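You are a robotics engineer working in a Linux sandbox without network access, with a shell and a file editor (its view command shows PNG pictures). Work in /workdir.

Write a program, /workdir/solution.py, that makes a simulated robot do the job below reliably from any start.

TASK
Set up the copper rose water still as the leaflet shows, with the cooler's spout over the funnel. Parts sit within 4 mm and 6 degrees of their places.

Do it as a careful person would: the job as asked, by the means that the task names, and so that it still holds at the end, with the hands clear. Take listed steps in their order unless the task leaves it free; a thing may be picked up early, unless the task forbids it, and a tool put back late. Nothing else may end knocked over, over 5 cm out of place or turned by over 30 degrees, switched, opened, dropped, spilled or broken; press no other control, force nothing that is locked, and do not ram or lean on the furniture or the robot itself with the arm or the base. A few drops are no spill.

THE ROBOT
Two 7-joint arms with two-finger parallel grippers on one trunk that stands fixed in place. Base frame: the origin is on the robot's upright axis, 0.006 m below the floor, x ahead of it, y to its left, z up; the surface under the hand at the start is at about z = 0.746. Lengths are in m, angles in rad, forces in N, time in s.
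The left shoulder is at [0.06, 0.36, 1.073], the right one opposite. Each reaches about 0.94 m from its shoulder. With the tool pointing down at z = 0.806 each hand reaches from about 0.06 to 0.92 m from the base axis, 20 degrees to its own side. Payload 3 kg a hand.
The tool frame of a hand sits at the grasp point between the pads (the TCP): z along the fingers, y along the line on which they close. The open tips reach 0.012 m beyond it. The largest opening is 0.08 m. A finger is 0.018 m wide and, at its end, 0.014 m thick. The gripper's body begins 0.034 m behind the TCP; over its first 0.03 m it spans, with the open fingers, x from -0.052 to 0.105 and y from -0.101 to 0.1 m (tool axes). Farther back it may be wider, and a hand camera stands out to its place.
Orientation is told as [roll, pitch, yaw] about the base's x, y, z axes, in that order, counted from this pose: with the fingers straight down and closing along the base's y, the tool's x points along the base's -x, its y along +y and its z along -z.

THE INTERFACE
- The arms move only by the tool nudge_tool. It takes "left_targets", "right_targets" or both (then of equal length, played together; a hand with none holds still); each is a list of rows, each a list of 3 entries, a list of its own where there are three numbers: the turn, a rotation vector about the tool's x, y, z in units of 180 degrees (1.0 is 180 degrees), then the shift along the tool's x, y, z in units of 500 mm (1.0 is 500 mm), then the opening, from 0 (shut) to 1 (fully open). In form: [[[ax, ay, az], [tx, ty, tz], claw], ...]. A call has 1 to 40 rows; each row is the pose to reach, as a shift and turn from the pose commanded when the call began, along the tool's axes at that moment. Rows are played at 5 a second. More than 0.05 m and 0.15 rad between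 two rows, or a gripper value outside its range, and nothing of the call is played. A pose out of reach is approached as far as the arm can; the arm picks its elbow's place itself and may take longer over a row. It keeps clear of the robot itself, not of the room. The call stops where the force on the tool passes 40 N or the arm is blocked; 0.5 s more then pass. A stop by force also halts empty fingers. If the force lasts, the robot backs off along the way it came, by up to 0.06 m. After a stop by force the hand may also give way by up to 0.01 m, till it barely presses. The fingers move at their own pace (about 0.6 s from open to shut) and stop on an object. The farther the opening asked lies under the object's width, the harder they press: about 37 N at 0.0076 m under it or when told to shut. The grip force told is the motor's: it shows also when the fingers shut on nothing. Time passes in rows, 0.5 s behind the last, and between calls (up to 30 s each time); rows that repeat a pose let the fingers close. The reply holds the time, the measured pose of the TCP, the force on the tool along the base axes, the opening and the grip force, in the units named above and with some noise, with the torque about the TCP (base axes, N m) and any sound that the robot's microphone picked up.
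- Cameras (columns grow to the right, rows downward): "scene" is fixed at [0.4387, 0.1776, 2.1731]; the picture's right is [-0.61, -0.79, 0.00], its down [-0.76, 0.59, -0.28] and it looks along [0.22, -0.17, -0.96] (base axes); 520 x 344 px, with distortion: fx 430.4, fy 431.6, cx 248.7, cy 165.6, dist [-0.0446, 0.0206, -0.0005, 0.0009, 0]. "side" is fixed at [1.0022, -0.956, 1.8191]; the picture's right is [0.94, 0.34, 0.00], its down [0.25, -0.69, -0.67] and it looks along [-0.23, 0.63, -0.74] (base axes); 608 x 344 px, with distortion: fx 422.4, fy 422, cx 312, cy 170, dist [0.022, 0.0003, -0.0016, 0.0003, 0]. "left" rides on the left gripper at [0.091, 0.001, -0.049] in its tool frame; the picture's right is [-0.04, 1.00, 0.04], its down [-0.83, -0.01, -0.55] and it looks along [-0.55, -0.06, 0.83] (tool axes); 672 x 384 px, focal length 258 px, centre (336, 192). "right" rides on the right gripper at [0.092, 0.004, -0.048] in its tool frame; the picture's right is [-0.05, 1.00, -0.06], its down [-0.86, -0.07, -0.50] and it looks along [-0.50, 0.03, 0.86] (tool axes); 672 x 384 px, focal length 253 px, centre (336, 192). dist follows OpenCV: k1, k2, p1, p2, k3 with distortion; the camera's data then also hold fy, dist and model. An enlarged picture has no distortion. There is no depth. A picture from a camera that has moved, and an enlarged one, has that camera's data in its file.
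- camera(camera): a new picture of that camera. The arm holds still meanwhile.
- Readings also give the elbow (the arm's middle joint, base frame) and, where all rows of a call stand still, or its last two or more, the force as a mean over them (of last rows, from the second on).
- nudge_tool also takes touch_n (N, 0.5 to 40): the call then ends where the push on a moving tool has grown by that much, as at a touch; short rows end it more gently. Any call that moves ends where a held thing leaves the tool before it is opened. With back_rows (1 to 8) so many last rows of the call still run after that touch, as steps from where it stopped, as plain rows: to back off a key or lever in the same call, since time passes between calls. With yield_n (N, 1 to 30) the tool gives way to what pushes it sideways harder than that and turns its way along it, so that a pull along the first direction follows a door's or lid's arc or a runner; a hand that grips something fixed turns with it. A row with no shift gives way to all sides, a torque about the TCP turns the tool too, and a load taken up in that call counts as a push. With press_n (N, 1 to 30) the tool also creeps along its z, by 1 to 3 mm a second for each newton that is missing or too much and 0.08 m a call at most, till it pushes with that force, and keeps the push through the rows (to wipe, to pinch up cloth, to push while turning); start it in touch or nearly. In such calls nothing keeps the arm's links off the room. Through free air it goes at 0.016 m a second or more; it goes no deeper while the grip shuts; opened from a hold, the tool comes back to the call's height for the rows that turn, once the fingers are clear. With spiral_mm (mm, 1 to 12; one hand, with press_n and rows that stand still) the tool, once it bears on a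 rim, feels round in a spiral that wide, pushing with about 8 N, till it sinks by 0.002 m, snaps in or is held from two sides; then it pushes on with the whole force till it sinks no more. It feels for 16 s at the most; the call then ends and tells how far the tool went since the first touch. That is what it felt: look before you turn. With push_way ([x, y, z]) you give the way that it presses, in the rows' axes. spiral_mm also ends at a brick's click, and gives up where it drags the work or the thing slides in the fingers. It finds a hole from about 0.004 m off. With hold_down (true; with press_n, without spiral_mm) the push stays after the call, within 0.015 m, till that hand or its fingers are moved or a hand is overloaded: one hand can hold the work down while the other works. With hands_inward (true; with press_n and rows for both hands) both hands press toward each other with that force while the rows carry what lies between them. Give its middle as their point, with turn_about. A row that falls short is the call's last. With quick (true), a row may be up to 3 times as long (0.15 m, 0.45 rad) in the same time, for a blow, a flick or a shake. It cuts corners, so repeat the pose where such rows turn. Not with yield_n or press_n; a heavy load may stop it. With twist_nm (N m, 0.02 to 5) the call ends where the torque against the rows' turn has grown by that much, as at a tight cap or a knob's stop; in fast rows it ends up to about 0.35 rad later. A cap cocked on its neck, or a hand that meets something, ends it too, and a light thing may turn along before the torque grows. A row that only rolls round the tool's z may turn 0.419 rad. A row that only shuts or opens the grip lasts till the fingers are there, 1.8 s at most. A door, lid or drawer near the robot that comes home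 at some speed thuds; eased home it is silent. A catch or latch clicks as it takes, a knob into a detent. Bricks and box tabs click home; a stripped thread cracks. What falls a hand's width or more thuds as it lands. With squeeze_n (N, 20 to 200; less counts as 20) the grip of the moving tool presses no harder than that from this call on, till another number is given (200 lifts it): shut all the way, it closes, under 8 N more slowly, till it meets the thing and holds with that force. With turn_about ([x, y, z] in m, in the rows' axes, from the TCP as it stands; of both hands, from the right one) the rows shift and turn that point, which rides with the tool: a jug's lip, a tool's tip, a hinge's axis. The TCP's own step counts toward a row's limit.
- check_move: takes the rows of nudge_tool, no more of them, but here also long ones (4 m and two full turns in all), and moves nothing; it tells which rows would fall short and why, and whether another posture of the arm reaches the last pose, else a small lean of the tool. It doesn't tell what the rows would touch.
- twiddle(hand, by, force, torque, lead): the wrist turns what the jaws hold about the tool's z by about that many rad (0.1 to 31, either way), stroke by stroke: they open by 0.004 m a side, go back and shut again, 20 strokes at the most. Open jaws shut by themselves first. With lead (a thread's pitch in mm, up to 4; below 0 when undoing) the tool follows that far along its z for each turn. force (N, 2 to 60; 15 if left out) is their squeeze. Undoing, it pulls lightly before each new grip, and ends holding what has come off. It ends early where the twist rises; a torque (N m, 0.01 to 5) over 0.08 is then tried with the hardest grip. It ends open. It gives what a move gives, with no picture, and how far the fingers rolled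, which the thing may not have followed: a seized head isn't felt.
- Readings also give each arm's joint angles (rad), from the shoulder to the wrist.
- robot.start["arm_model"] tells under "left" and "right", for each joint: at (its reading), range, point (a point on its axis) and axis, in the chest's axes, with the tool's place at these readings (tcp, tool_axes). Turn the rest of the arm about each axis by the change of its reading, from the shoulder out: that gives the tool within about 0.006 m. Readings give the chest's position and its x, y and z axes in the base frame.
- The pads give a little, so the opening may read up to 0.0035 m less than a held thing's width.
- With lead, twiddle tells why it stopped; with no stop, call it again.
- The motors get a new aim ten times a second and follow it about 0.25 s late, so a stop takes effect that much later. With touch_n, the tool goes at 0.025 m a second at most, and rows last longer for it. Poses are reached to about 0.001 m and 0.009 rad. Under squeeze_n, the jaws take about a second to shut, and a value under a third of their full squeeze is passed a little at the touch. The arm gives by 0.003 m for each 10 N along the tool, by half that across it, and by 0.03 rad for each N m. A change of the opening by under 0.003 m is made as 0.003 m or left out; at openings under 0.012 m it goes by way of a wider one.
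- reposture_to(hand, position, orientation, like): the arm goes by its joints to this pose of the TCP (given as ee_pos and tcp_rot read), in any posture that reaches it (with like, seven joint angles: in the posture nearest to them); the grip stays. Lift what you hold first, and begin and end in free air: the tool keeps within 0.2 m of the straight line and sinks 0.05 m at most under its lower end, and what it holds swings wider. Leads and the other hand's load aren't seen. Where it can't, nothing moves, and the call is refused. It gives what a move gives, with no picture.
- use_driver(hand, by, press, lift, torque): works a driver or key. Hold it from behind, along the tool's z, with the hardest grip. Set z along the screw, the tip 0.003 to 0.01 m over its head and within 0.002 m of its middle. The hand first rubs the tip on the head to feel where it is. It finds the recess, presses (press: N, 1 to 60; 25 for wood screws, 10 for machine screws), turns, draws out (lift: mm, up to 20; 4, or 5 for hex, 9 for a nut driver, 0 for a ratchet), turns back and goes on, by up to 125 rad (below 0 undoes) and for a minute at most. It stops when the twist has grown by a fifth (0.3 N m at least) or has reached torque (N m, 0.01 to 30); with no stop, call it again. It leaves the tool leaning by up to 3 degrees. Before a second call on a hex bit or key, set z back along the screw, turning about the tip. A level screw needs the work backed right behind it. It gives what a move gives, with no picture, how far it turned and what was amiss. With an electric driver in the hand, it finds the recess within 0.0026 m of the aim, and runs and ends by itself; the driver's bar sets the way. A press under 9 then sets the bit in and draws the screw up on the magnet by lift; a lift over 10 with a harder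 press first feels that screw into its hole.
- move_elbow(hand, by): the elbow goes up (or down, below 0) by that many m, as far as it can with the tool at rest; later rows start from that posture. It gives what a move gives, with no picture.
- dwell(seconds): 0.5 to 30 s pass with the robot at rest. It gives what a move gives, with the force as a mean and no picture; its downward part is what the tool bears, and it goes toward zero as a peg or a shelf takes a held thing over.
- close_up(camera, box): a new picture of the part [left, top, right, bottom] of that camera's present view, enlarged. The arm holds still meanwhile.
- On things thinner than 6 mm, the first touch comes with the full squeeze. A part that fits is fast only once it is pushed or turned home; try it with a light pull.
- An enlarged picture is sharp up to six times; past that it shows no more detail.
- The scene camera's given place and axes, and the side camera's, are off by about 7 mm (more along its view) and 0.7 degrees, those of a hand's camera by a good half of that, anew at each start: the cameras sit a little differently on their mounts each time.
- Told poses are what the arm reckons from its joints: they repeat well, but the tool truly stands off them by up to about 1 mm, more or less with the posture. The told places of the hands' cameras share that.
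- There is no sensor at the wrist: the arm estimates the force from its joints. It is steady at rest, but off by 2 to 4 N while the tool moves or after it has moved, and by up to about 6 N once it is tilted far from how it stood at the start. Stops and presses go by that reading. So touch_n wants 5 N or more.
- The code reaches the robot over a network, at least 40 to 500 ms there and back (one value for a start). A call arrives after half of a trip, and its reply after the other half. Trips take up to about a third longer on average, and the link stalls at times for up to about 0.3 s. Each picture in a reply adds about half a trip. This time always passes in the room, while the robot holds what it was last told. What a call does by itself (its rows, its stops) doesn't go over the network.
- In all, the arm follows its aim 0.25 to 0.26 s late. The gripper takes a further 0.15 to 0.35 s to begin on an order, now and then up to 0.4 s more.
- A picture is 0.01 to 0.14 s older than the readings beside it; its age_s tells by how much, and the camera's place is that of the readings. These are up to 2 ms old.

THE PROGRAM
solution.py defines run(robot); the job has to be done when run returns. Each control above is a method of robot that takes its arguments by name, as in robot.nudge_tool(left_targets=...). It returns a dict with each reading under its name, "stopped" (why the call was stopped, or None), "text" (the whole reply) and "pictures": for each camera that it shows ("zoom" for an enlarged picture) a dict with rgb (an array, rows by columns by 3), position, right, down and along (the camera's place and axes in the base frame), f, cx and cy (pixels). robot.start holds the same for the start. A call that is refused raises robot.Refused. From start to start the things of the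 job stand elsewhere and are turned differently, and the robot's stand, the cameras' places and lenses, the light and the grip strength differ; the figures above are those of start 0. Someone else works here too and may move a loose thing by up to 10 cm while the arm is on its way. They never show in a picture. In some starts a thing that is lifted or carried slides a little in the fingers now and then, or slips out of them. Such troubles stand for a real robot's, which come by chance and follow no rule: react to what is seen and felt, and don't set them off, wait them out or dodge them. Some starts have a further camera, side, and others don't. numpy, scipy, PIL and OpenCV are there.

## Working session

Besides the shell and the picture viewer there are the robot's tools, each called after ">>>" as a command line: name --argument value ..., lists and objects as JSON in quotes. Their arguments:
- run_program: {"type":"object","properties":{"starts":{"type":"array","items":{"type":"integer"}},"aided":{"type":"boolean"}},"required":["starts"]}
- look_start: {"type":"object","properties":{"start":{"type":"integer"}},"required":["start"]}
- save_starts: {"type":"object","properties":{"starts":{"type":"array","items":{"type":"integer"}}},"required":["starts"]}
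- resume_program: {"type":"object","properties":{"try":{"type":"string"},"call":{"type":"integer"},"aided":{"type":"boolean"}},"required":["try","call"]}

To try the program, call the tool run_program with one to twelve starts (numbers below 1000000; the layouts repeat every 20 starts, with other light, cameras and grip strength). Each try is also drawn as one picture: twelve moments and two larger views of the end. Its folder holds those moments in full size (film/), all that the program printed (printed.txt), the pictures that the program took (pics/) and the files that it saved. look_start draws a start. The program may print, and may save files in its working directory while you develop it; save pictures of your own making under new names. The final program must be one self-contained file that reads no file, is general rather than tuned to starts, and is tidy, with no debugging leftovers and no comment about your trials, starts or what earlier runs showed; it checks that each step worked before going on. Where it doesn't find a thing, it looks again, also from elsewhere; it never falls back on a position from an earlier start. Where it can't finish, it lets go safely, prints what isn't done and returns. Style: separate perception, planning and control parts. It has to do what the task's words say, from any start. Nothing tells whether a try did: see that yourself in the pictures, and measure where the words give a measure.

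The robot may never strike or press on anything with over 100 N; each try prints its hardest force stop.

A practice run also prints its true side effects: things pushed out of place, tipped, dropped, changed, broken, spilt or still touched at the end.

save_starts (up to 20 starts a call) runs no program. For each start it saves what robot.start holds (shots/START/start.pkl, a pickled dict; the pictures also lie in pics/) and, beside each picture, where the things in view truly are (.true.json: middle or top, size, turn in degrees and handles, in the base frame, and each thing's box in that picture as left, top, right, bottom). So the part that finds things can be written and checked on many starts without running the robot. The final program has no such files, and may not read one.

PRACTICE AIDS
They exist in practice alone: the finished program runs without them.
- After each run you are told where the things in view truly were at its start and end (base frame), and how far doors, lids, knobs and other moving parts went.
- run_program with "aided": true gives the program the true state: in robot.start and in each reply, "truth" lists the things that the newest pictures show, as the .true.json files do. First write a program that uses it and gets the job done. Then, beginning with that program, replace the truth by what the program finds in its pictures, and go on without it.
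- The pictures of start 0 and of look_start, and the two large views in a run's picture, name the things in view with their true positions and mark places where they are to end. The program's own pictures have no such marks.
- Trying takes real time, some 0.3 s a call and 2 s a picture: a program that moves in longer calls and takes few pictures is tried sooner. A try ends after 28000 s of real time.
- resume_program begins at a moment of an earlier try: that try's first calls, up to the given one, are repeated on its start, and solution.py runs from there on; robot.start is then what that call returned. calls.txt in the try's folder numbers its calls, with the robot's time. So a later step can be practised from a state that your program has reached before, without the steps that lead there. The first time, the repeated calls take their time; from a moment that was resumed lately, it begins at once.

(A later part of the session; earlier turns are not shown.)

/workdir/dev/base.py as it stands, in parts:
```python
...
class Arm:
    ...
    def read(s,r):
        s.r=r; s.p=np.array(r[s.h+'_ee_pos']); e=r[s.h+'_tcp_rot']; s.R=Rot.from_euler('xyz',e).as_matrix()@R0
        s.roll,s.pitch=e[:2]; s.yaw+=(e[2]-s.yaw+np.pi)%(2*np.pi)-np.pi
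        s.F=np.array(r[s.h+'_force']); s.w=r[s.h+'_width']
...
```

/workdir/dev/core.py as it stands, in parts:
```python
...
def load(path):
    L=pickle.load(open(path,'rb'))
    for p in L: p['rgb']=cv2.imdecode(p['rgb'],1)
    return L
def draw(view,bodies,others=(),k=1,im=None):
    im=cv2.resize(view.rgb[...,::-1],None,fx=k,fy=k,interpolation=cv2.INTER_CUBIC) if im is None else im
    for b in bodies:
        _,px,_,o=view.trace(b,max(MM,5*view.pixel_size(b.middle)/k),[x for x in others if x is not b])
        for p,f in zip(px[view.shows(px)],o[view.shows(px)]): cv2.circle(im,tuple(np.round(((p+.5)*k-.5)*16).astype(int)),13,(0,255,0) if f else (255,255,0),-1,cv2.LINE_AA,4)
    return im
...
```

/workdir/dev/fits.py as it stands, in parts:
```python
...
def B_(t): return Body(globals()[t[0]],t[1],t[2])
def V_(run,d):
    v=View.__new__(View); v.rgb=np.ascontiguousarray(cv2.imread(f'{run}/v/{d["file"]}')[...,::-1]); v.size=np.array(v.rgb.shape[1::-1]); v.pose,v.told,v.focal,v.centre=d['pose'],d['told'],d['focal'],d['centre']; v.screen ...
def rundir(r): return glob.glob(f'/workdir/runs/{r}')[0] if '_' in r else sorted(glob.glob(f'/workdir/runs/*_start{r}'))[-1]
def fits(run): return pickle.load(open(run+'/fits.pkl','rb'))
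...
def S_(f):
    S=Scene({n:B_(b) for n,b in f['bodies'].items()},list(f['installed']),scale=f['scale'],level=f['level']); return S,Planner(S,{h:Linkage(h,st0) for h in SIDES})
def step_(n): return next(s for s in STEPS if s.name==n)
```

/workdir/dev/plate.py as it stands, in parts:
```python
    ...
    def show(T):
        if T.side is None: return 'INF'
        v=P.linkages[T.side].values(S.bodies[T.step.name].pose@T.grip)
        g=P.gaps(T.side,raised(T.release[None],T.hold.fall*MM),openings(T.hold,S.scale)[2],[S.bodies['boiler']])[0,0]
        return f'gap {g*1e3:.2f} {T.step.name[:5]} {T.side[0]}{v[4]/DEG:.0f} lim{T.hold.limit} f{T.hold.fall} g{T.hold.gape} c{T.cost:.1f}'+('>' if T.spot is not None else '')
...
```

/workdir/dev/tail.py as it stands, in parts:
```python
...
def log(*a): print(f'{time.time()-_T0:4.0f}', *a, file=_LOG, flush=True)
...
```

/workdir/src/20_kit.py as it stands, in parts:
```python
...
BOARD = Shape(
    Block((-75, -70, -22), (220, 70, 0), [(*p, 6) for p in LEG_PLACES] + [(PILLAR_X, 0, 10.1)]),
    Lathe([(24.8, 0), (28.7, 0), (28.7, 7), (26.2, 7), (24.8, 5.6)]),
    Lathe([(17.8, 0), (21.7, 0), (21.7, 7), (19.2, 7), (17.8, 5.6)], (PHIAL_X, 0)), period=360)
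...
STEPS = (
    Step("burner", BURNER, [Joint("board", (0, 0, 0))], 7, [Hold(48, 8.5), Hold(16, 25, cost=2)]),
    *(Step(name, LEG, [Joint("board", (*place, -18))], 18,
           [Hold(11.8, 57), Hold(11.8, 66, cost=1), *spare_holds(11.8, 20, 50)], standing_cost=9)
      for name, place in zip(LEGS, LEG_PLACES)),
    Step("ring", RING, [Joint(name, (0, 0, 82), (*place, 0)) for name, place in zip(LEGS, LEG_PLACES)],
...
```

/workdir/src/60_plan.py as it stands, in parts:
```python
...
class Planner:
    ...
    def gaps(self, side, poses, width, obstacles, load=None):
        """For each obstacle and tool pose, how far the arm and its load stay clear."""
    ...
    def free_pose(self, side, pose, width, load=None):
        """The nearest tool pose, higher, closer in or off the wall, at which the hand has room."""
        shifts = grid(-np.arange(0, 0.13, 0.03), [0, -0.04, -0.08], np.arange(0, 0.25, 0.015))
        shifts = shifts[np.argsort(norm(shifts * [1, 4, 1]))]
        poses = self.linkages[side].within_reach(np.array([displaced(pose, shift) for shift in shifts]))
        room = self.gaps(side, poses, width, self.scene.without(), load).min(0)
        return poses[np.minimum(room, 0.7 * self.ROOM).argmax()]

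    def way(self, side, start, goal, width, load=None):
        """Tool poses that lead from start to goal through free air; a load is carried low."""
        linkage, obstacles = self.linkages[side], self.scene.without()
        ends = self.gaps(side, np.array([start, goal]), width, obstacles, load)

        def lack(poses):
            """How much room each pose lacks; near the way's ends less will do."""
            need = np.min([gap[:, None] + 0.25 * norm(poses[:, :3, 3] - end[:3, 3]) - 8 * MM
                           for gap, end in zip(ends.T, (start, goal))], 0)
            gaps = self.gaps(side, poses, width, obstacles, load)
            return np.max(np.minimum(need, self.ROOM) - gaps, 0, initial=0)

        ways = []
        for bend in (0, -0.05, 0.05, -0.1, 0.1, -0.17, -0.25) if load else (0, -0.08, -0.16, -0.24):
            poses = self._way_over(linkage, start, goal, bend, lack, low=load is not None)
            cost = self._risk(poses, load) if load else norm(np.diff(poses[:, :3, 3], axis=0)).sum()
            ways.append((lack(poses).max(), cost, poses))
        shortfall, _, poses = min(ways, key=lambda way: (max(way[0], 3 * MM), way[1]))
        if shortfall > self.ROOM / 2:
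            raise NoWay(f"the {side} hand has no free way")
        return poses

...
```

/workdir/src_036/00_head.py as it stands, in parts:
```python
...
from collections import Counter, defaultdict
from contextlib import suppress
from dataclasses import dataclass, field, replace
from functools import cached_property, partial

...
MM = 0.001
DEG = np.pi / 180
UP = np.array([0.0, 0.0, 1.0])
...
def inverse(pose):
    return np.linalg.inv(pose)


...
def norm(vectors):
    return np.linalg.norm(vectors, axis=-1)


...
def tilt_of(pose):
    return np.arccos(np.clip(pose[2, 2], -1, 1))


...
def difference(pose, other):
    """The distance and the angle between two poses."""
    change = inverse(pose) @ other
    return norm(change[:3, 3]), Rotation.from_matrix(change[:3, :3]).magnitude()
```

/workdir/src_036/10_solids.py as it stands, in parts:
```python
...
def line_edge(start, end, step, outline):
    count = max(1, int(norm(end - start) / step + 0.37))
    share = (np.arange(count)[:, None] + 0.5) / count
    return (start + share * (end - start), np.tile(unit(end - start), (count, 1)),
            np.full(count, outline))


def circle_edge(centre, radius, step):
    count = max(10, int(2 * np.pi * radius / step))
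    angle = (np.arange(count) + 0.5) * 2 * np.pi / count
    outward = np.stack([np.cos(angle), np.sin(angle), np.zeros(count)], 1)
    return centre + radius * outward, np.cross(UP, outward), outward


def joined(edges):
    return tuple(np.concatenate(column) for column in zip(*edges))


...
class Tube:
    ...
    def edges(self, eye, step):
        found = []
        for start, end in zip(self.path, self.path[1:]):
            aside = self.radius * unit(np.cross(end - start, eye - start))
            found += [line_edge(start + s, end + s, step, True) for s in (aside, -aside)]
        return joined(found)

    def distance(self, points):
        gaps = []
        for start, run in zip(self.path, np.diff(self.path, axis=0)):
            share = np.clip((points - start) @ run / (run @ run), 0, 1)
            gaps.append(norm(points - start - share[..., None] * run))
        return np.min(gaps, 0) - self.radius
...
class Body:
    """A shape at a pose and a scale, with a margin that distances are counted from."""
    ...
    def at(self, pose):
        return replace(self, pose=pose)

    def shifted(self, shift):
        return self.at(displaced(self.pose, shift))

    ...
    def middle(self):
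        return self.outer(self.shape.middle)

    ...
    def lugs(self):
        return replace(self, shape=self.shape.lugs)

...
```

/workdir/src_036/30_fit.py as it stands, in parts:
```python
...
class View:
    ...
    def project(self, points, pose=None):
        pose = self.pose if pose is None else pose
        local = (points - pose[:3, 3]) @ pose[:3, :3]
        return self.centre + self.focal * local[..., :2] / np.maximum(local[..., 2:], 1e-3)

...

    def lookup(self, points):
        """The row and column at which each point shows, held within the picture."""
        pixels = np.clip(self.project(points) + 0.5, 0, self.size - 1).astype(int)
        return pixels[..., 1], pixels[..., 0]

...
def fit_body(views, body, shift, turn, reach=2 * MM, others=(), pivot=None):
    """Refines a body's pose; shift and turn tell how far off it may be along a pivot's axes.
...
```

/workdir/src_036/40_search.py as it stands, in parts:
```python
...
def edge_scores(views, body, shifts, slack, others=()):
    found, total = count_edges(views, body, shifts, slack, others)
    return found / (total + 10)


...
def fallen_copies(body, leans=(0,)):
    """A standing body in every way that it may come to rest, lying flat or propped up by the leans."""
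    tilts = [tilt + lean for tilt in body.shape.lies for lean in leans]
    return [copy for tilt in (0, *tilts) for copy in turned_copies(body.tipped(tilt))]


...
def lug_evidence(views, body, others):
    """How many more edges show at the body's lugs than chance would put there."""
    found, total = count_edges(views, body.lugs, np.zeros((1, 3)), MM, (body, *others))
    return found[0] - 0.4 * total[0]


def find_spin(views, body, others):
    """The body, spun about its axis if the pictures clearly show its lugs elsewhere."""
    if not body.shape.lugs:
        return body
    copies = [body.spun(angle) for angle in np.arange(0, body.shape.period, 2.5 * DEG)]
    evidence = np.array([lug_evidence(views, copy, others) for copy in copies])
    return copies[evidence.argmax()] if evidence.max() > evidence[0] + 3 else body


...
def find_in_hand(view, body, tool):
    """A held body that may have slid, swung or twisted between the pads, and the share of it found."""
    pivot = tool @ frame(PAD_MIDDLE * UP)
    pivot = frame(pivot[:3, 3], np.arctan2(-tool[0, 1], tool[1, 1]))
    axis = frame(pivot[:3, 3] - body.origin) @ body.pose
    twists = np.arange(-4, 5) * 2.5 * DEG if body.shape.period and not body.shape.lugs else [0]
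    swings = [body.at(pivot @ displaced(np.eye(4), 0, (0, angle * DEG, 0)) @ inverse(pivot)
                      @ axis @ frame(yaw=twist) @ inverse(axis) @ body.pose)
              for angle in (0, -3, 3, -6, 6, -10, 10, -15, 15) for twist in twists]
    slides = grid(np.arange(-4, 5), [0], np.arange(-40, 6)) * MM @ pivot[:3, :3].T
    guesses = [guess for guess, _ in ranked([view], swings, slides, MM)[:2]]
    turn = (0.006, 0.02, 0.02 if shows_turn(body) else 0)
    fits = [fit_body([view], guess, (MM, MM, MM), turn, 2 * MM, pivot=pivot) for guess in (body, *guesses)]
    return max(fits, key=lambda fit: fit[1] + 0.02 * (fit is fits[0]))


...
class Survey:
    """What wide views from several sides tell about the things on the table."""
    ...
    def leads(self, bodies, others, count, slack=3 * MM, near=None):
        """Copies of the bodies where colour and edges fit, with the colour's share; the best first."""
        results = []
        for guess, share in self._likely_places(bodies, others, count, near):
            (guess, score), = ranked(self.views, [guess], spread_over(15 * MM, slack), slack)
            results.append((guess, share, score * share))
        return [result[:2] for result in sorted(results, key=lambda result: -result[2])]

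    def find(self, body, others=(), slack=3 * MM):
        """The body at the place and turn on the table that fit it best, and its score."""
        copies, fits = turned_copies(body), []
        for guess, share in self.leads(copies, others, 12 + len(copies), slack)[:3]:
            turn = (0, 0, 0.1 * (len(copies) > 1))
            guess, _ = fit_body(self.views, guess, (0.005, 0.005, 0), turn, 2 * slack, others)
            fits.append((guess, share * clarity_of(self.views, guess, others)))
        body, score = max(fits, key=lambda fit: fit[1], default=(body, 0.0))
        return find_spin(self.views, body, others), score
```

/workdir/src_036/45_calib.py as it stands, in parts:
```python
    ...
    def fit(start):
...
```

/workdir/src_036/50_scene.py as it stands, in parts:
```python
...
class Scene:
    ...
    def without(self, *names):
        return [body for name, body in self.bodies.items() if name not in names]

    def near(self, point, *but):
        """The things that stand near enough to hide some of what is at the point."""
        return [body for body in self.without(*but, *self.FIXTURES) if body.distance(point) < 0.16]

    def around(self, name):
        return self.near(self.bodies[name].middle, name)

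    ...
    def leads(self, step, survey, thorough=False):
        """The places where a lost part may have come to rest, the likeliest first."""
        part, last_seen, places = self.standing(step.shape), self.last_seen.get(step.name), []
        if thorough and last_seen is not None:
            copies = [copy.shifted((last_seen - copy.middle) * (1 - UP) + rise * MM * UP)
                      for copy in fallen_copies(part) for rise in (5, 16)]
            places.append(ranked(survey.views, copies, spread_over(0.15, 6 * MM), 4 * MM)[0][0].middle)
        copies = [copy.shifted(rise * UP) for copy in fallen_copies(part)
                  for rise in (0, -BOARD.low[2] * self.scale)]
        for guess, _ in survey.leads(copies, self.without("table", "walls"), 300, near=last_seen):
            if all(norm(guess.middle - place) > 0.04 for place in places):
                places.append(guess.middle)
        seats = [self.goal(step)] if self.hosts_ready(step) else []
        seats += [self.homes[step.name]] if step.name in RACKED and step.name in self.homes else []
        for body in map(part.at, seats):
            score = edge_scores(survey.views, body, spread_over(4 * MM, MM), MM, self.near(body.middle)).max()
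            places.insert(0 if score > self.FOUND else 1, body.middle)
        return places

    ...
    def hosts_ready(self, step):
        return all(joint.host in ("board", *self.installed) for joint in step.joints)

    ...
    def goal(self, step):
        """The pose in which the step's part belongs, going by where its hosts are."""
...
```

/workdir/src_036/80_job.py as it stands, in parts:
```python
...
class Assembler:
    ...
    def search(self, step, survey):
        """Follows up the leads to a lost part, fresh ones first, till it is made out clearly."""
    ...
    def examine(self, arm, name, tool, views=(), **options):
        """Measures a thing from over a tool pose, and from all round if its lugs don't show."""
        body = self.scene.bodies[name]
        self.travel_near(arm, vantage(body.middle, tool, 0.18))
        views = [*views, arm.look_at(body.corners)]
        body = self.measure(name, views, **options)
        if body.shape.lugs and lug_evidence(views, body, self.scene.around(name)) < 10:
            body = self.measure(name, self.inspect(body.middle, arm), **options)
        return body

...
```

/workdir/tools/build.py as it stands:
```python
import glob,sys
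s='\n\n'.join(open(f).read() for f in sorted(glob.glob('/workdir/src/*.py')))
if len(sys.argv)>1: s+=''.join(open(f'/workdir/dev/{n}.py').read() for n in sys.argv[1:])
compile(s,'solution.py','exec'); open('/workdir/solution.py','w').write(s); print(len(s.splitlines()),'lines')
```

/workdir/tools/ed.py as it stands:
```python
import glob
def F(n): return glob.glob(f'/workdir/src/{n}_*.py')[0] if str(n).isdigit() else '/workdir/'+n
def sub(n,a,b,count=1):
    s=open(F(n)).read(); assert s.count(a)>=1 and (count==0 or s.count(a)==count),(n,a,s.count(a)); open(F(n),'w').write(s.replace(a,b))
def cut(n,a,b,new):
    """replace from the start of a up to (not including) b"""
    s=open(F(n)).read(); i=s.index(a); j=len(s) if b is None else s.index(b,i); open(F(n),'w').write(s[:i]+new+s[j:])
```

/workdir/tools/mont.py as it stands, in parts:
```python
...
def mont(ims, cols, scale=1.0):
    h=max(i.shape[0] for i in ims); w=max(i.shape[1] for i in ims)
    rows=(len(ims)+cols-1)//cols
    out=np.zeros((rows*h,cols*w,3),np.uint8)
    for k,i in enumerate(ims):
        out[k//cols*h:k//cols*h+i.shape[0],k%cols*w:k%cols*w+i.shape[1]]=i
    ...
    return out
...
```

View /workdir/pics/m.png

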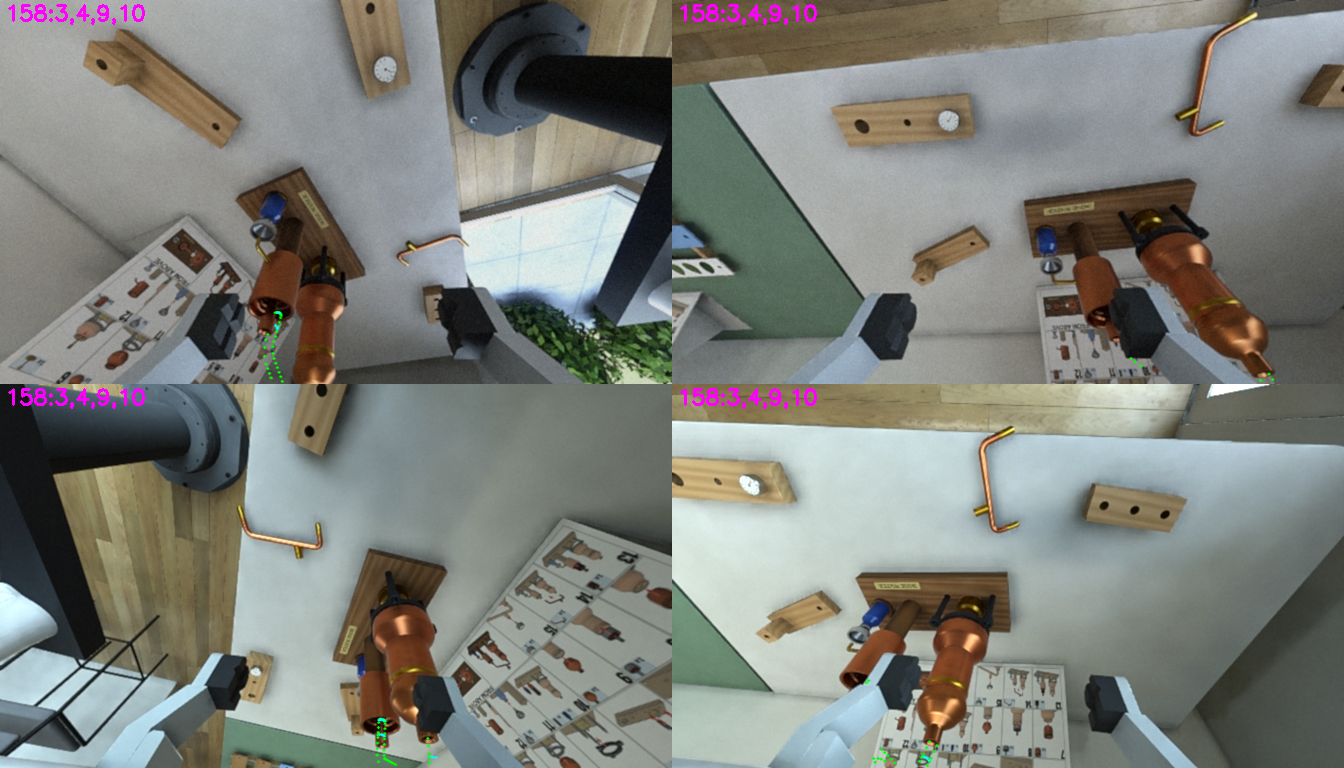

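```bash
cd /workdir; ls runs/*/fits.pkl | wc -l; ls -d runs/*/v | wc -l; ls -d runs/*/v | head -n1; cat > dev/leade.py <<'E'
"""rank of the true place among the leads, over recorded searches"""
from fits import *
import time
def cases():
    C=[]
    for run in sorted(glob.glob('/workdir/runs/0[1-9]*_start*')):
        if not os.path.exists(run+'/fits.pkl') or not os.path.exists(run+'/v'): continue
        try: F,_=fits(run)
        except Exception: continue
        last=None; seen=[]
        for i,f in enumerate(F):
            if f['kind']=='stock': last=i
            if f['kind']=='fallen' and f['q']>.62 and last and f['b'][0] in globals():
                b=B_(f['b'])
                if b.middle[2]<F[last]['level']+.09 and all(norm(b.middle-m)>.03 for m in seen):
                    seen.append(b.middle)
                    prev=[g for g in F[:last] if g['kind'] in('fit','load') and g['b'][0]==f['b'][0]]
                    C.append((run,last,f['b'][0],b.middle,tilt_of(b.pose),B_(prev[-1]['b']).middle if prev else None))
    C.append(('/workdir/runs/037_start79',158-0,'PIPE',np.array([.592,.057,.74]),1.57,np.array([.815,-.045,.97])))
    return C
def setup(c):
    run,i,sh,mid,tilt,prev=c; F,_=fits(run)
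    while F[i]['kind']!='stock': i-=1
    f=F[i]; S,P=S_(f); V=[V_(run,d) for d in f['views']]
    names=[s.name for s in S.undone if s.shape is globals()[sh]]; name=next((n for n in names if n not in S.bodies),names[0])
    S.bodies.pop(name,None)
    if prev is not None: S.last_seen[name]=prev
    return S,V,step_(name)
if __name__=='__main__':
    if sys.argv[1]=='make': C=cases(); pickle.dump(C,open('/workdir/dev/leadcases.pkl','wb')); print(len(C),Counter((c[2],c[4]>.3) for c in C)); sys.exit()
    C=pickle.load(open('/workdir/dev/leadcases.pkl','rb'))
    for k in eval(sys.argv[1]):
        c=C[k]; S,V,st=setup(c); t0=time.time(); L=S.leads(st,Survey(V,S.bodies['table']))
        r=[j for j,p in enumerate(L) if norm((p-c[3])[:2])<.028]
        print(f'{k}{c[2][:3]}{"/" if c[4]>.3 else "|"}{r[0] if r else "-"}',end=' ',flush=True)
    print(f'{time.time()-t0:.0f}s')
E
cd dev; python leade.py make
```

```text
115
85
runs/020_start1008/v
133 Counter({('LEG', np.False_): 12, ('BOILER', np.False_): 12, ('PIPE', np.True_): 12, ('COOLER', np.False_): 9, ('PILLAR', np.True_): 8, ('PLATE', np.False_): 7, ('PETALS', np.False_): 7, ('PHIAL', np.False_): 6, ('COIL', np.True_): 6, ('THERMOMETER', np.True_): 6, ('BURNER', np.False_): 6, ('PHIAL', np.True_): 5, ('COLUMN', np.False_): 4, ('RING', np.False_): 4, ('FUNNEL', np.True_): 4, ('DOME', np.False_): 4, ('COIL', np.False_): 4, ('PLATE', np.True_): 3, ('COOLER', np.True_): 3, ('LEG', np.True_): 2, ('THERMOMETER', np.False_): 2, ('COLUMN', np.True_): 2, ('PETALS', np.True_): 1, ('PILLAR', np.False_): 1, ('PIPE', np.False_): 1, ('DOME', np.True_): 1, ('BOILER', np.True_): 1})
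```

```bash
cd /workdir/dev; export OMP_NUM_THREADS=1; (timeout 570 python leade.py "[k for k,c in enumerate(C) if c[4]>.3][0::2]" > /tmp/a.txt 2>&1 & timeout 570 python leade.py "[k for k,c in enumerate(C) if c[4]>.3][1::2]" > /tmp/b.txt 2>&1; wait); cat /tmp/a.txt; echo; cat /tmp/b.txt
```

```text
2PLA/2 8COI/8 15FUN/0 22COI/0 37PIL/0 43PIL/0 49PIL/0 52PIP/6 54PIP/- 58THE/- Traceback (most recent call last):
  File "/workdir/dev/leade.py", line 33, in <module>
    c=C[k]; S,V,st=setup(c); t0=time.time(); L=S.leads(st,Survey(V,S.bodies['table']))
                   ~~~~~^^^
  File "/workdir/dev/leade.py", line 25, in setup
    names=[s.name for s in S.undone if s.shape is globals()[sh]]; name=next((n for n in names if n not in S.bodies),names[0])
                                                                                                                    ~~~~~^^^
IndexError: list index out of range

3PET/1 9LEG/0 20THE/0 30FUN/0 40PIP/0 46FUN/0 50PIL/0 53PIL/0 55PHI/0 60PHI/0 62COO/0 67PIP/0 70PIL/0 73PIP/0 75PIP/0 82COL/0 89PIL/0 92LEG/0 94COO/2 96COI/0 98COI/0 100THE/0 105COL/0 109COI/0 111THE/0 Traceback (most recent call last):
  File "/workdir/dev/leade.py", line 33, in <module>
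    c=C[k]; S,V,st=setup(c); t0=time.time(); L=S.leads(st,Survey(V,S.bodies['table']))
                   ~~~~~^^^
  File "/workdir/dev/leade.py", line 25, in setup
    names=[s.name for s in S.undone if s.shape is globals()[sh]]; name=next((n for n in names if n not in S.bodies),names[0])
                                                                                                                    ~~~~~^^^
IndexError: list index out of range
```

```bash
cd /workdir; sed -n 1,30p src/00_head.py; PYTHONPATH=tools python - <<'E'
from ed import *
sub('dev/leade.py',"[s.name for s in S.undone if","[s.name for s in [*S.undone,*STEPS] if")
sub(30,'''    def lookup(self, points):
''','''    def apart_from(self, bodies):
        """The view with all that the bodies cover left out."""
        view, mask = copy(self), np.zeros_like(self.unscreened)
        for body in bodies:
            cv2.fillConvexPoly(mask, cv2.convexHull(self.project(body.filling).astype(np.int32)), 1)
        view.unscreened = self.unscreened * (1 - cv2.dilate(mask, np.ones((9, 9))))
        return view

    def lookup(self, points):
''')
sub(50,'''        copies = [copy.shifted(rise * UP) for copy in fallen_copies(part)
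                  for rise in (0, -BOARD.low[2] * self.scale)]
        for guess, _ in survey.leads(copies, self.without("table", "walls"), 300, near=last_seen):
''','''        known = self.without("table", "walls")
        bare_table = Survey([view.apart_from(known) for view in survey.views], survey.table)
        strays = bare_table.leads(fallen_copies(part), known, 100)
        copies = [copy.shifted(rise * UP) for copy in fallen_copies(part)
                  for rise in (0, -BOARD.low[2] * self.scale)]
        print(f'[{strays[0][1]:.2f} {edge_scores(bare_table.views,strays[0][0],np.zeros((1,3)),3*MM)[0]:.2f}]' if strays else '[]',end='')
        for guess, _ in strays[:1] + survey.leads(copies, known, 300, near=last_seen)[:0]:
''')
sub(50,"survey.leads(copies, known, 300, near=last_seen)[:0]","strays")
sub('00',"from contextlib import suppress\n","from contextlib import suppress\nfrom copy import copy\n")
E
cd dev; export OMP_NUM_THREADS=1; (timeout 570 python leade.py "[k for k,c in enumerate(C) if c[4]>.3][0::2]" > /tmp/a.txt 2>&1 & timeout 570 python leade.py "[k for k,c in enumerate(C) if c[4]>.3][1::2]" > /tmp/b.txt 2>&1; wait); cat /tmp/a.txt; echo; cat /tmp/b.txt
```

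```text
"""Builds the copper rose water still from its loose parts, in the leaflet's order.

The file has four parts: models of the things, perception, planning and control.
Lengths are in metres, except in the tables of dimensions, which are in millimetres.
A pose is a 4 x 4 matrix in the robot's base frame.
"""
import itertools
from collections import Counter, defaultdict
from contextlib import suppress
from dataclasses import dataclass, field, replace
from functools import cached_property, partial

import cv2
import numpy as np
from scipy import ndimage
from scipy.spatial.transform import Rotation

MM = 0.001
DEG = np.pi / 180
UP = np.array([0.0, 0.0, 1.0])


class Setback(Exception):
    """Something is not as the plan took it to be."""


class NoWay(Setback):
    """A hand can't get through free air to where it is wanted."""


[0.49 0.27]2PLA/- [0.36 0.28]8COI/- [0.95 0.58]15FUN/0 [0.97 0.85]22COI/0 [0.92 0.83]37PIL/0 [0.51 0.78]43PIL/0 [0.93 0.76]49PIL/0 [0.53 0.71]52PIP/0 [0.72 0.77]54PIP/0 [0.88 0.31]58THE/- [0.94 0.76]61FUN/0 [0.58 0.76]66PIP/0 [0.55 0.28]69PIP/- [0.64 0.75]71PIP/0 [0.45 0.57]74PIP/0 [0.87 0.84]78PHI/0 [0.86 0.83]84DOM/0 [0.83 0.83]90PLA/0 [0.90 0.85]93PHI/0 [0.91 0.77]95COO/0 [0.93 0.78]97COI/0 [0.97 0.75]99THE/0 [0.81 0.76]104PLA/0 [0.87 0.81]107PHI/0 [0.97 0.68]110THE/0 [0.31 0.18]112PIL/- [0.79 0.77]123PIP/0 8s

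[0.74 0.50]3PET/- [0.59 0.74]9LEG/0 [0.84 0.30]20THE/- [0.96 0.69]30FUN/0 [0.72 0.79]40PIP/0 [0.96 0.67]46FUN/0 [0.93 0.78]50PIL/0 [0.75 0.81]53PIL/0 [0.87 0.79]55PHI/0 [0.90 0.82]60PHI/0 [0.94 0.81]62COO/0 [0.70 0.74]67PIP/0 [0.88 0.79]70PIL/0 [0.66 0.78]73PIP/0 [0.71 0.75]75PIP/0 [0.75 0.50]82COL/0 [0.90 0.76]89PIL/0 [0.68 0.53]92LEG/- [0.88 0.37]94COO/0 [0.92 0.80]96COI/0 [0.92 0.79]98COI/0 [0.97 0.75]100THE/0 [0.71 0.76]105COL/0 [0.93 0.79]109COI/0 [0.95 0.59]111THE/0 [0.69 0.63]117BOI/0 [0.67 0.69]132PIP/0 9s
```

```bash
cd /workdir; PYTHONPATH=tools python - <<'E'
from ed import *
sub('00',"from copy import copy\n","from copy import copy as duplicate\n")
sub(30,"view, mask = copy(self),","view, mask = duplicate(self),")
cut(50,"        strays = bare_table.leads","            if all(norm(guess.middle - place)",'''        strays = [lead for lead in bare_table.leads(fallen_copies(part), known, 100) if lead[2] > 0.4]
        copies = [copy.shifted(rise * UP) for copy in fallen_copies(part)
                  for rise in (0, -BOARD.low[2] * self.scale)]
        for guess, _, _ in strays + survey.leads(copies, known, 300, near=last_seen):
''')
sub(40,'''"""Copies of the bodies where colour and edges fit, with the colour's share; the best first."""''','''"""Copies of the bodies with the shares of their colour and edges that fit; the best first."""''')
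sub(40,'''            results.append((guess, share, score * share))
        return [result[:2] for result in sorted(results, key=lambda result: -result[2])]
''','''            results.append((guess, share, score))
        return sorted(results, key=lambda result: -result[1] * result[2])
''')
sub(40,"for guess, share in self.leads(copies","for guess, share, _ in self.leads(copies")
sub(10,'''            found += [line_edge(start + s, end + s, step, True) for s in (aside, -aside)]
        return joined(found)
''','''            found += [line_edge(start + s, end + s, step, True) for s in (aside, -aside)]
        for before, bend, after in zip(self.path, self.path[1:], self.path[2:]):
            facing = Rotation.align_vectors([eye - bend], [UP])[0]
            points, along, _ = map(facing.apply, circle_edge(0, self.radius, step))
            bulging = (points @ (before - bend) < 0) & (points @ (after - bend) < 0)
            found.append((bend + points[bulging], along[bulging], bulging[bulging]))
        return joined(found)
''')
E
cat > dev/pp.py <<'E'
from fits import *
ims=[]
def rv(a,b): return Rotation.from_matrix(a[:3,:3].T@b[:3,:3]).as_rotvec()/DEG
for a in sys.argv[1:]:
    r,*ids=a.split(':'); run=rundir(r); F,_=fits(run); load=None; o=[]
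    for i,f in enumerate(F):
        if f['kind']=='fit' and f['name']=='pipe': load=None
        if f['kind']=='load' and f['b'][0]=='PIPE':
            v=V_(run,f['views'][0]); h0=B_(f['a']); old=B_(f['b'])
            if load is None: load=first=inverse(f['tool'])@h0.pose
            h,q=find_in_hand(v,h0.at(f['tool']@load),f['tool']); load=inverse(f['tool'])@h.pose
            ref=f['tool']@first
            o.append(f"#{i} old {rv(ref,old.pose)[1]:.1f} new {rv(ref,h.pose)[1]:.1f} q{q:.2f}")
            if str(i) in ids: ims.append(draw(v,[h]))
    print(r,*o)
if ims: cv2.imwrite('/workdir/pics/m.png',mont(ims,2,1))
E
cd dev; python -W error pp.py 037_start79:134:135:136 037_start86:135 037_start97
```

```text
037_start79 #134 old 0.3 new 0.5 q0.85 #135 old -10.3 new -1.6 q0.85 #136 old -12.8 new 2.5 q0.90
037_start86 #135 old 1.4 new 1.2 q0.76 #136 old 0.8 new 0.8 q0.79
037_start97 #138 old -0.1 new -0.1 q0.91 #139 old 0.2 new 0.2 q0.91Exception ignored in: <_io.FileIO name='/workdir/src/00_head.py' mode='rb' closefd=True>
Traceback (most recent call last):
  File "/workdir/dev/core.py", line 2, in <module>
    for _f in sorted(glob.glob('/workdir/src/*.py')): exec(compile(open(_f).read(),_f,'exec'))
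ResourceWarning: unclosed file <_io.TextIOWrapper name='/workdir/src/00_head.py' mode='r' encoding='UTF-8'>
Exception ignored in: <_io.FileIO name='/workdir/src/10_solids.py' mode='rb' closefd=True>
Traceback (most recent call last):
  File "/workdir/dev/core.py", line 2, in <module>
    for _f in sorted(glob.glob('/workdir/src/*.py')): exec(compile(open(_f).read(),_f,'exec'))
ResourceWarning: unclosed file <_io.TextIOWrapper name='/workdir/src/10_solids.py' mode='r' encoding='UTF-8'>
Exception ignored in: <_io.FileIO name='/workdir/src/20_kit.py' mode='rb' closefd=True>
Traceback (most recent call last):
  File "/workdir/dev/core.py", line 2, in <module>
    for _f in sorted(glob.glob('/workdir/src/*.py')): exec(compile(open(_f).read(),_f,'exec'))
ResourceWarning: unclosed file <_io.TextIOWrapper name='/workdir/src/20_kit.py' mode='r' encoding='UTF-8'>
Exception ignored in: <_io.FileIO name='/workdir/src/25_robot.py' mode='rb' closefd=True>
Traceback (most recent call last):
  File "/workdir/dev/core.py", line 2, in <module>
    for _f in sorted(glob.glob('/workdir/src/*.py')): exec(compile(open(_f).read(),_f,'exec'))
ResourceWarning: unclosed file <_io.TextIOWrapper name='/workdir/src/25_robot.py' mode='r' encoding='UTF-8'>
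Exception ignored in: <_io.FileIO name='/workdir/src/30_fit.py' mode='rb' closefd=True>
Traceback (most recent call last):
  File "/workdir/dev/core.py", line 2, in <module>
    for _f in sorted(glob.glob('/workdir/src/*.py')): exec(compile(open(_f).read(),_f,'exec'))
ResourceWarning: unclosed file <_io.TextIOWrapper name='/workdir/src/30_fit.py' mode='r' encoding='UTF-8'>
Exception ignored in: <_io.FileIO name='/workdir/src/40_search.py' mode='rb' closefd=True>
Traceback (most recent call last):
  File "/workdir/dev/core.py", line 2, in <module>
    for _f in sorted(glob.glob('/workdir/src/*.py')): exec(compile(open(_f).read(),_f,'exec'))
ResourceWarning: unclosed file <_io.TextIOWrapper name='/workdir/src/40_search.py' mode='r' encoding='UTF-8'>
Exception ignored in: <_io.FileIO name='/workdir/src/45_calib.py' mode='rb' closefd=True>
Traceback (most recent call last):
  File "/workdir/dev/core.py", line 2, in <module>
    for _f in sorted(glob.glob('/workdir/src/*.py')): exec(compile(open(_f).read(),_f,'exec'))
ResourceWarning: unclosed file <_io.TextIOWrapper name='/workdir/src/45_calib.py' mode='r' encoding='UTF-8'>
Exception ignored in: <_io.FileIO name='/workdir/src/50_scene.py' mode='rb' closefd=True>
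Traceback (most recent call last):
  File "/workdir/dev/core.py", line 2, in <module>
    for _f in sorted(glob.glob('/workdir/src/*.py')): exec(compile(open(_f).read(),_f,'exec'))
ResourceWarning: unclosed file <_io.TextIOWrapper name='/workdir/src/50_scene.py' mode='r' encoding='UTF-8'>
Exception ignored in: <_io.FileIO name='/workdir/src/60_plan.py' mode='rb' closefd=True>
Traceback (most recent call last):
  File "/workdir/dev/core.py", line 2, in <module>
    for _f in sorted(glob.glob('/workdir/src/*.py')): exec(compile(open(_f).read(),_f,'exec'))
ResourceWarning: unclosed file <_io.TextIOWrapper name='/workdir/src/60_plan.py' mode='r' encoding='UTF-8'>
Exception ignored in: <_io.FileIO name='/workdir/src/70_arm.py' mode='rb' closefd=True>
Traceback (most recent call last):
  File "/workdir/dev/core.py", line 2, in <module>
    for _f in sorted(glob.glob('/workdir/src/*.py')): exec(compile(open(_f).read(),_f,'exec'))
ResourceWarning: unclosed file <_io.TextIOWrapper name='/workdir/src/70_arm.py' mode='r' encoding='UTF-8'>
Exception ignored in: <_io.FileIO name='/workdir/src/80_job.py' mode='rb' closefd=True>
Traceback (most recent call last):
  File "/workdir/dev/core.py", line 2, in <module>
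    for _f in sorted(glob.glob('/workdir/src/*.py')): exec(compile(open(_f).read(),_f,'exec'))
ResourceWarning: unclosed file <_io.TextIOWrapper name='/workdir/src/80_job.py' mode='r' encoding='UTF-8'>
Exception ignored in: <_io.FileIO name='/workdir/shots/0/start.pkl' mode='rb' closefd=True>
Traceback (most recent call last):
  File "/workdir/dev/fits.py", line 16, in <module>
    st0=pickle.load(open('/workdir/shots/0/start.pkl','rb'))
ResourceWarning: unclosed file <_io.BufferedReader name='/workdir/shots/0/start.pkl'>
Exception ignored in: <_io.FileIO name='/workdir/runs/037_start79/fits.pkl' mode='rb' closefd=True>
Traceback (most recent call last):
  File "/workdir/dev/fits.py", line 7, in fits
    def fits(run): return pickle.load(open(run+'/fits.pkl','rb'))
ResourceWarning: unclosed file <_io.BufferedReader name='/workdir/runs/037_start79/fits.pkl'>
Exception ignored in: <_io.FileIO name='/workdir/runs/037_start86/fits.pkl' mode='rb' closefd=True>
Traceback (most recent call last):
  File "/workdir/dev/fits.py", line 7, in fits
    def fits(run): return pickle.load(open(run+'/fits.pkl','rb'))
ResourceWarning: unclosed file <_io.BufferedReader name='/workdir/runs/037_start86/fits.pkl'>
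Exception ignored in: <_io.FileIO name='/workdir/runs/037_start97/fits.pkl' mode='rb' closefd=True>
Traceback (most recent call last):
  File "/workdir/dev/fits.py", line 7, in fits
    def fits(run): return pickle.load(open(run+'/fits.pkl','rb'))
ResourceWarning: unclosed file <_io.BufferedReader name='/workdir/runs/037_start97/fits.pkl'>
```

View /workdir/pics/m.png

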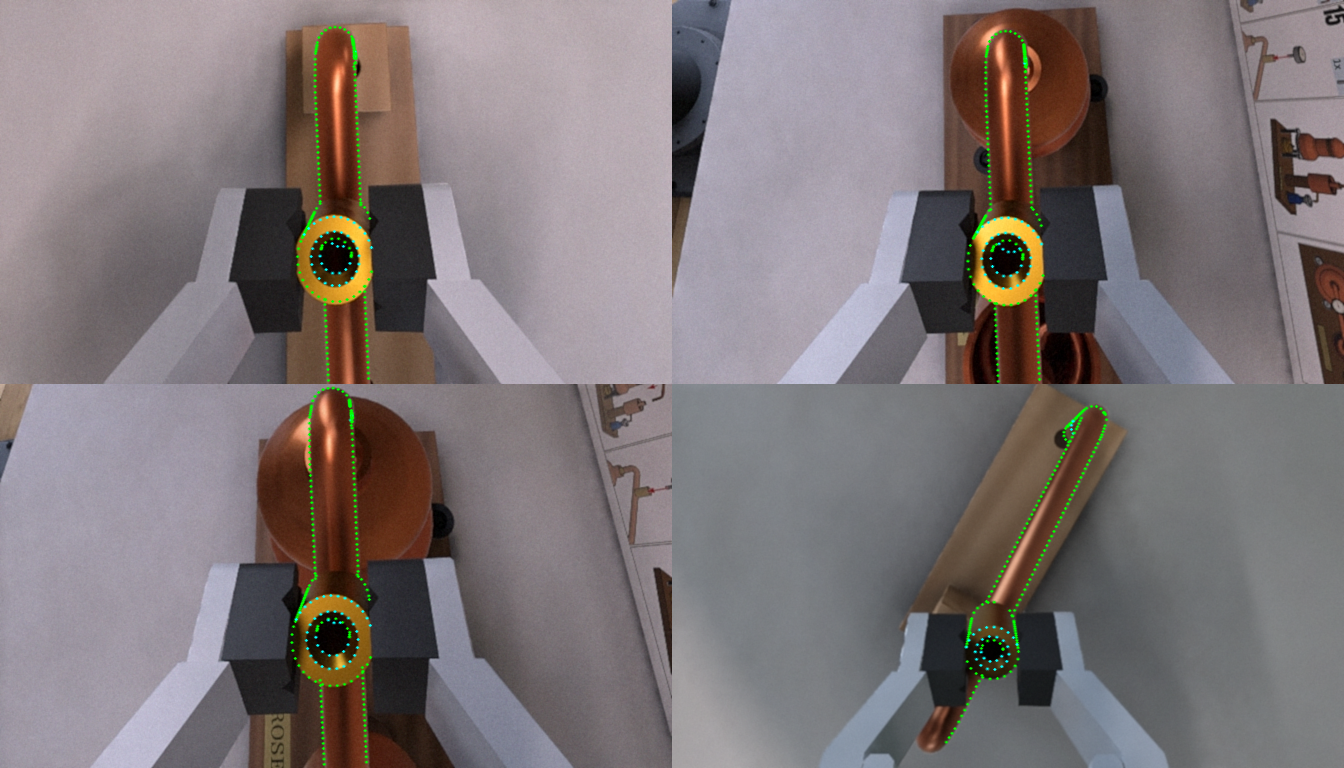

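```bash
cd /workdir; PYTHONPATH=tools python - <<'E'
from ed import *
sub('dev/pp.py','''o.append(f"#{i} old {rv(ref,old.pose)[1]:.1f} new {rv(ref,h.pose)[1]:.1f} q{q:.2f}")''','''o.append(f"{rv(ref,old.pose)[1]:.1f}>{rv(ref,h.pose)[1]:.1f}"+(f" q{q:.2f}" if q<.7 else ""))''')
sub('dev/pp.py',"print(r,*o)","print(r[1:3]+r[8:],*o,end='; ')")
E
cd dev; export OMP_NUM_THREADS=1; (timeout 570 python pp.py $(cd ../runs; ls -d 027* 029* 034*) > /tmp/a.txt 2>&1 & timeout 570 python pp.py $(cd ../runs; ls -d 036* 037*) > /tmp/b.txt 2>&1; wait); cat /tmp/a.txt; echo; cat /tmp/b.txt
```

```text
27t40; 27t42 0.2>0.1 -0.0>-0.0; 27t43 0.2>0.2 -0.1>-0.1; 27t45; 27t46 -0.2>-0.2 -0.2>-0.2; 27t47 0.0>-0.0 0.1>0.1; 27t61 0.0>0.0 0.0>0.0; 27t64 -0.2>-0.1 -0.2>-0.1; 29t40 0.2>0.2 0.4>0.4; 29t45; 29t48 -0.1>-0.1 -0.1>-0.0; 29t49 0.0>0.1 0.1>0.1; 29t50; 29t51 -0.0>0.1 0.1>0.1; 29t52 1.0>1.1 0.4>0.8; 29t53 0.2>0.2 0.1>0.1; 34t54 -0.3>-0.3 -0.3>-0.4; 34t55 -0.1>-0.1 -0.1>-0.1; 34t56 -0.0>-0.0 -0.1>-0.1; 34t57 -0.0>-0.0 0.0>0.0; 34t58 -0.1>-0.1 -0.2>0.1; 34t59 0.2>0.3 1.4>1.4; 34t65; 34t74 -0.3>-0.2 -0.3>-0.2; 
36t180; 36t62 0.1>0.1 -0.1>-0.1; 36t63 -0.2>-0.2 -0.2>-0.1; 36t66 0.5>0.1 -0.1>-0.1; 36t67 -0.0>-0.0 0.0>-0.0; 36t81 0.1>0.1 0.1>0.1; 36t84 -0.1>-0.0 -0.2>-0.2; 36t85 -0.0>-0.0 0.1>0.1; 37t124 -0.1>-0.1 -0.1>-0.3 -0.3>-0.3 -0.0>-0.0 -0.1>-0.1; 37t200 0.1>0.1 0.2>0.2; 37t68 -0.1>-0.0 -0.0>0.0; 37t75 0.2>0.1 -0.1>0.3; 37t78 0.2>0.1 0.6>0.4; 37t79 0.3>0.5 -10.3>-1.6 -12.8>2.5; 37t86 1.4>1.2 0.8>0.8; 37t97 -0.1>-0.1 0.2>0.2; 
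```

```bash
cd /workdir; grep -n "def upright" -A4 src/10_solids.py; grep -n "def difference" -A6 src/00_head.py; grep -n "scene.without()" src/*.py | cut -c1-150; PYTHONPATH=tools python - <<'E'
from ed import *
sub(40,"    return max(fits, key=lambda fit: fit[1] + 0.02 * (fit is fits[0]))\n",
"    return max(fits, key=lambda fit: (fit[1] + 0.02 * (fit is fits[0])\n                                      - 0.2 * difference(body.pose, fit[0].pose)[1]))\n")
sub(50,'''    def near(self, point, *but):
''','''    def obstacles(self, load=None):
        """What a hand must keep clear of. A part that is lost, not held, may be stuck on its seat."""
        lost = [step for step in self.undone
                if self.bodies and not load and step.name not in self.bodies and self.hosts_ready(step)]
        return self.without() + [Body(step.shape, self.goal(step), self.scale) for step in lost]

    def near(self, point, *but):
''')
sub(60,"room = self.gaps(side, poses, width, self.scene.without(), load).min(0)","room = self.gaps(side, poses, width, self.scene.obstacles(load), load).min(0)")
sub(60,"linkage, obstacles = self.linkages[side], self.scene.without()","linkage, obstacles = self.linkages[side], self.scene.obstacles(load)")
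E
python tools/build.py tail; python tools/lint.py; cd dev;  export OMP_NUM_THREADS=1; (timeout 500 python leade.py "[2,8,52,54,58,69,112,132]" > /tmp/a.txt 2>&1 & timeout 500 python leade.py "[3,20,92,94]+[k for k,c in enumerate(C) if c[4]<.3][::6]" > /tmp/b.txt 2>&1; wait); cat /tmp/a.txt /tmp/b.txt; python - <<'E'
import pickle
C=pickle.load(open('leadcases.pkl','rb'))
for k in (2,8,58,69,112): print(k,C[k][0][14:],C[k][1],C[k][2],C[k][3].round(3))
E
```

```text
248:    def upright(self):
249-        return tilt_of(self.pose) < 6 * DEG
250-
251-    def visible_edges(self, eye, step, others=()):
252-        """The edges that an eye sees past the other bodies, in the shape's frame."""
97:def difference(pose, other):
98-    """The distance and the angle between two poses."""
99-    change = inverse(pose) @ other
100-    return norm(change[:3, 3]), Rotation.from_matrix(change[:3, :3]).magnitude()
src/60_plan.py:403:        room = np.min([body.distance(points).min(1) for body in self.scene.without()], 0)
src/60_plan.py:420:        room = self.gaps(side, poses, width, self.scene.without(), load).min(0)
src/60_plan.py:425:        linkage, obstacles = self.linkages[side], self.scene.without()
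2446 lines
long lines [] total 2328
2PLA/2 8COI/8 52PIP/0 54PIP/0 58THE/- 69PIP/- 112PIL/2 132PIP/0 32s
3PET/1 20THE/0 92LEG/10 94COO/2 0LEG|0 10PHI|0 17COO|0 25DOM|0 32LEG|0 39PIL|0 48BOI|0 64PLA|0 79BOI|0 87COO|0 106BUR|1 118COL|0 125COI|0 131PLA|0 14s
2 020_start1008 77 PLATE [ 0.805 -0.213  0.736]
8 020_start2009 175 COIL [ 0.733 -0.175  0.727]
58 024_start3016 194 THERMOMETER [ 0.875 -0.072  0.829]
69 024_start5014 176 PIPE [ 0.7   -0.277  0.766]
112 030_start24055 102 PILLAR [0.82  0.01  0.778]
```

```bash
cd /workdir; cat > dev/weak.py <<'E'
import glob,re,sys,collections,numpy as np
Q=collections.defaultdict(list); R=collections.defaultdict(list); multi=[]
for d in sorted(sum((glob.glob(f'runs/{r}_start*') for r in sys.argv[1:]),[])):
    n=0
    for l in open(d+'/log.txt'):
        if m:=re.search(r'== (.*?) (left|right) hold',l): cur=re.sub('(first|second|third) ','',m[1]); n=0
        if m:=re.search(r'fit #(\d+) (.*?) (\d) q ([\d.]+)',l): Q[re.sub('(first|second|third) ','',m[2])+m[3]].append((float(m[4]),d[6:8]+d[13:]+'#'+m[1]))
        if m:=re.search(r'load #(\d+) q ([\d.]+)',l): Q['L'+cur].append((float(m[2]),d[6:8]+d[13:]+'#'+m[1])); n+=1
        if 'RELEASE' in l and n>2: multi.append(f'{d[6:8]+d[13:]} {cur} {n}')
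        if m:=re.search(r'RESULT (.*?) off \[(.*?)\] tilt ([\d.]+) yaw (-?[\d.]+)',l): R[cur].append((np.linalg.norm([float(x) for x in m[2].split()]),float(m[3]),abs(float(m[4]))))
for k,v in Q.items():
    lo=sorted(x for x in v if .3<x[0]<.62)
    if lo: print(k,len(v),f'med {np.median([x[0] for x in v]):.2f}',*[f'{a}:{b}' for a,b in lo[:4]],len(lo))
print(multi)
print('; '.join(f'{k} '+'/'.join(f'{x:.1f}' for x in np.sort(v,0)[-2]) for k,v in R.items()))
E
python dev/weak.py 027 029 034 036 037
```

```text
Lring 90 med 0.87 0.38:36t84#53 0.42:36t84#52 0.43:36t84#41 0.44:36t84#42 4
boiler2 126 med 0.85 0.35:36t66#60 0.36:36t66#65 0.46:36t66#84 0.49:36t66#70 4
sieve plate2 40 med 0.87 0.46:29t50#74 0.52:36t180#66 2
petal sieve1 121 med 0.82 0.61:27t64#70 1
pipe1 119 med 0.89 0.4:37t79#141 0.41:37t79#154 0.51:37t86#133 0.52:37t86#134 5
thermometer1 99 med 0.89 0.56:34t55#140 1
['27t42 phial 3', '27t42 pillar 6', '27t45 leg 6', '27t61 leg 3', '27t61 phial 3', '27t64 phial 6', '27t64 pillar 6', '29t45 leg 6', '29t45 phial 6', '29t49 leg 3', '29t50 burner 3', '34t55 leg 3', '34t57 leg 3', '34t59 leg 3', '34t65 leg 3', '34t65 leg 6', '34t74 phial 7', '36t62 leg 6', '36t63 leg 3', '36t63 phial 3', '36t66 column 5', '36t66 column 3', '36t67 leg 3', '36t81 leg 3', '36t84 leg 3', '37t124 phial 6', '37t68 leg 3', '37t68 pillar 3', '37t75 leg 6', '37t79 pipe 3', '37t86 phial 3']
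burner 1.1/0.6/0.0; leg 2.4/1.6/0.0; ring 1.1/0.9/1.0; boiler 1.0/0.6/0.0; sieve plate 2.7/1.0/0.0; column 3.1/0.4/0.0; petal sieve 2.9/2.3/0.0; dome 1.3/0.5/0.0; phial 1.2/0.7/0.0; pillar 1.8/0.6/0.0; funnel 1.6/1.5/0.0; cooler 1.8/0.6/1.4; coil 1.7/0.4/0.0; pipe 12.3/3.6/13.9; thermometer 1.4/1.7/0.0; board 2.4/0.2/5.1
```

```bash
cd /workdir/dev; cat > lv.py <<'E'
from fits import *
out=[]
for r in sys.argv[1:]:
    run=rundir(r); F,_=fits(run); L=open(run+'/log.txt').read().split('\n')
    for j,l in enumerate(L):
        if 'RESULT' in l and (m:=re.search(r'fit #(\d+)',L[j-1])):
            f=F[int(m[1])]; v=V_(run,f['views'][-1]); b=B_(f['b']); O=[B_(o) for o in f['others']]
            _,q=fit_body([v],b,[.3*MM]*3,[0]*3,MM,O)
            out.append((round(q,2),f['name'][:8],r[1:3]+r[8:]+'#'+m[1]))
print(len(out),np.median([o[0] for o in out]),*[f'{a} {b} {c};' for a,b,c in sorted(out)[:9]])
E
export OMP_NUM_THREADS=1; (timeout 570 python lv.py $(cd ../runs; ls -d 027* 029* 034*) > /tmp/a.txt 2>&1 & timeout 570 python lv.py $(cd ../runs; ls -d 036* 037*) > /tmp/b.txt 2>&1; wait); cat /tmp/a.txt /tmp/b.txt
```

```text
379 0.89 0.46 sieve pl 29t50#74; 0.56 thermome 29t52#139; 0.66 boiler 27t61#51; 0.68 third le 34t58#37; 0.69 pipe 34t58#145; 0.7 pillar 34t59#104; 0.7 pipe 27t43#131; 0.71 pipe 34t54#161; 0.71 pipe 34t59#137;
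276 0.89 0.42 sieve pl 36t180#66; 0.56 pipe 37t79#137; 0.56 sieve pl 36t66#58; 0.64 column 36t84#89; 0.69 cooler 37t97#123; 0.69 pipe 37t86#128; 0.71 pipe 37t86#137; 0.72 boiler 36t62#54; 0.73 boiler 37t97#50;
```

```bash
cd /workdir; PYTHONPATH=tools python - <<'E'
from ed import *
sub(80,'''"""Measures a thing from over a tool pose, and from all round if its lugs don't show."""''','''"""Measures a thing from over a tool pose, and from all round if it doesn't show plainly."""''')
sub(80,"        if body.shape.lugs and lug_evidence(views, body, self.scene.around(name)) < 10:\n","        if not shows_plainly(views, body, self.scene.around(name)):\n")
sub(40,'''def find_spin(views, body, others):''','''def shows_plainly(views, body, others):
    """Whether the last view by itself bears out the body's pose, and the views its lugs."""
    _, quality = fit_body(views[-1:], body, [0.3 * MM] * 3, [0] * 3, MM, others)
    return quality > 0.6 and (not body.shape.lugs or lug_evidence(views, body, others) >= 10)


def find_spin(views, body, others):''')
E
python tools/build.py tail; python tools/lint.py; rm -rf src_038; cp -r src src_038
```

```text
2452 lines
long lines [] total 2334
```

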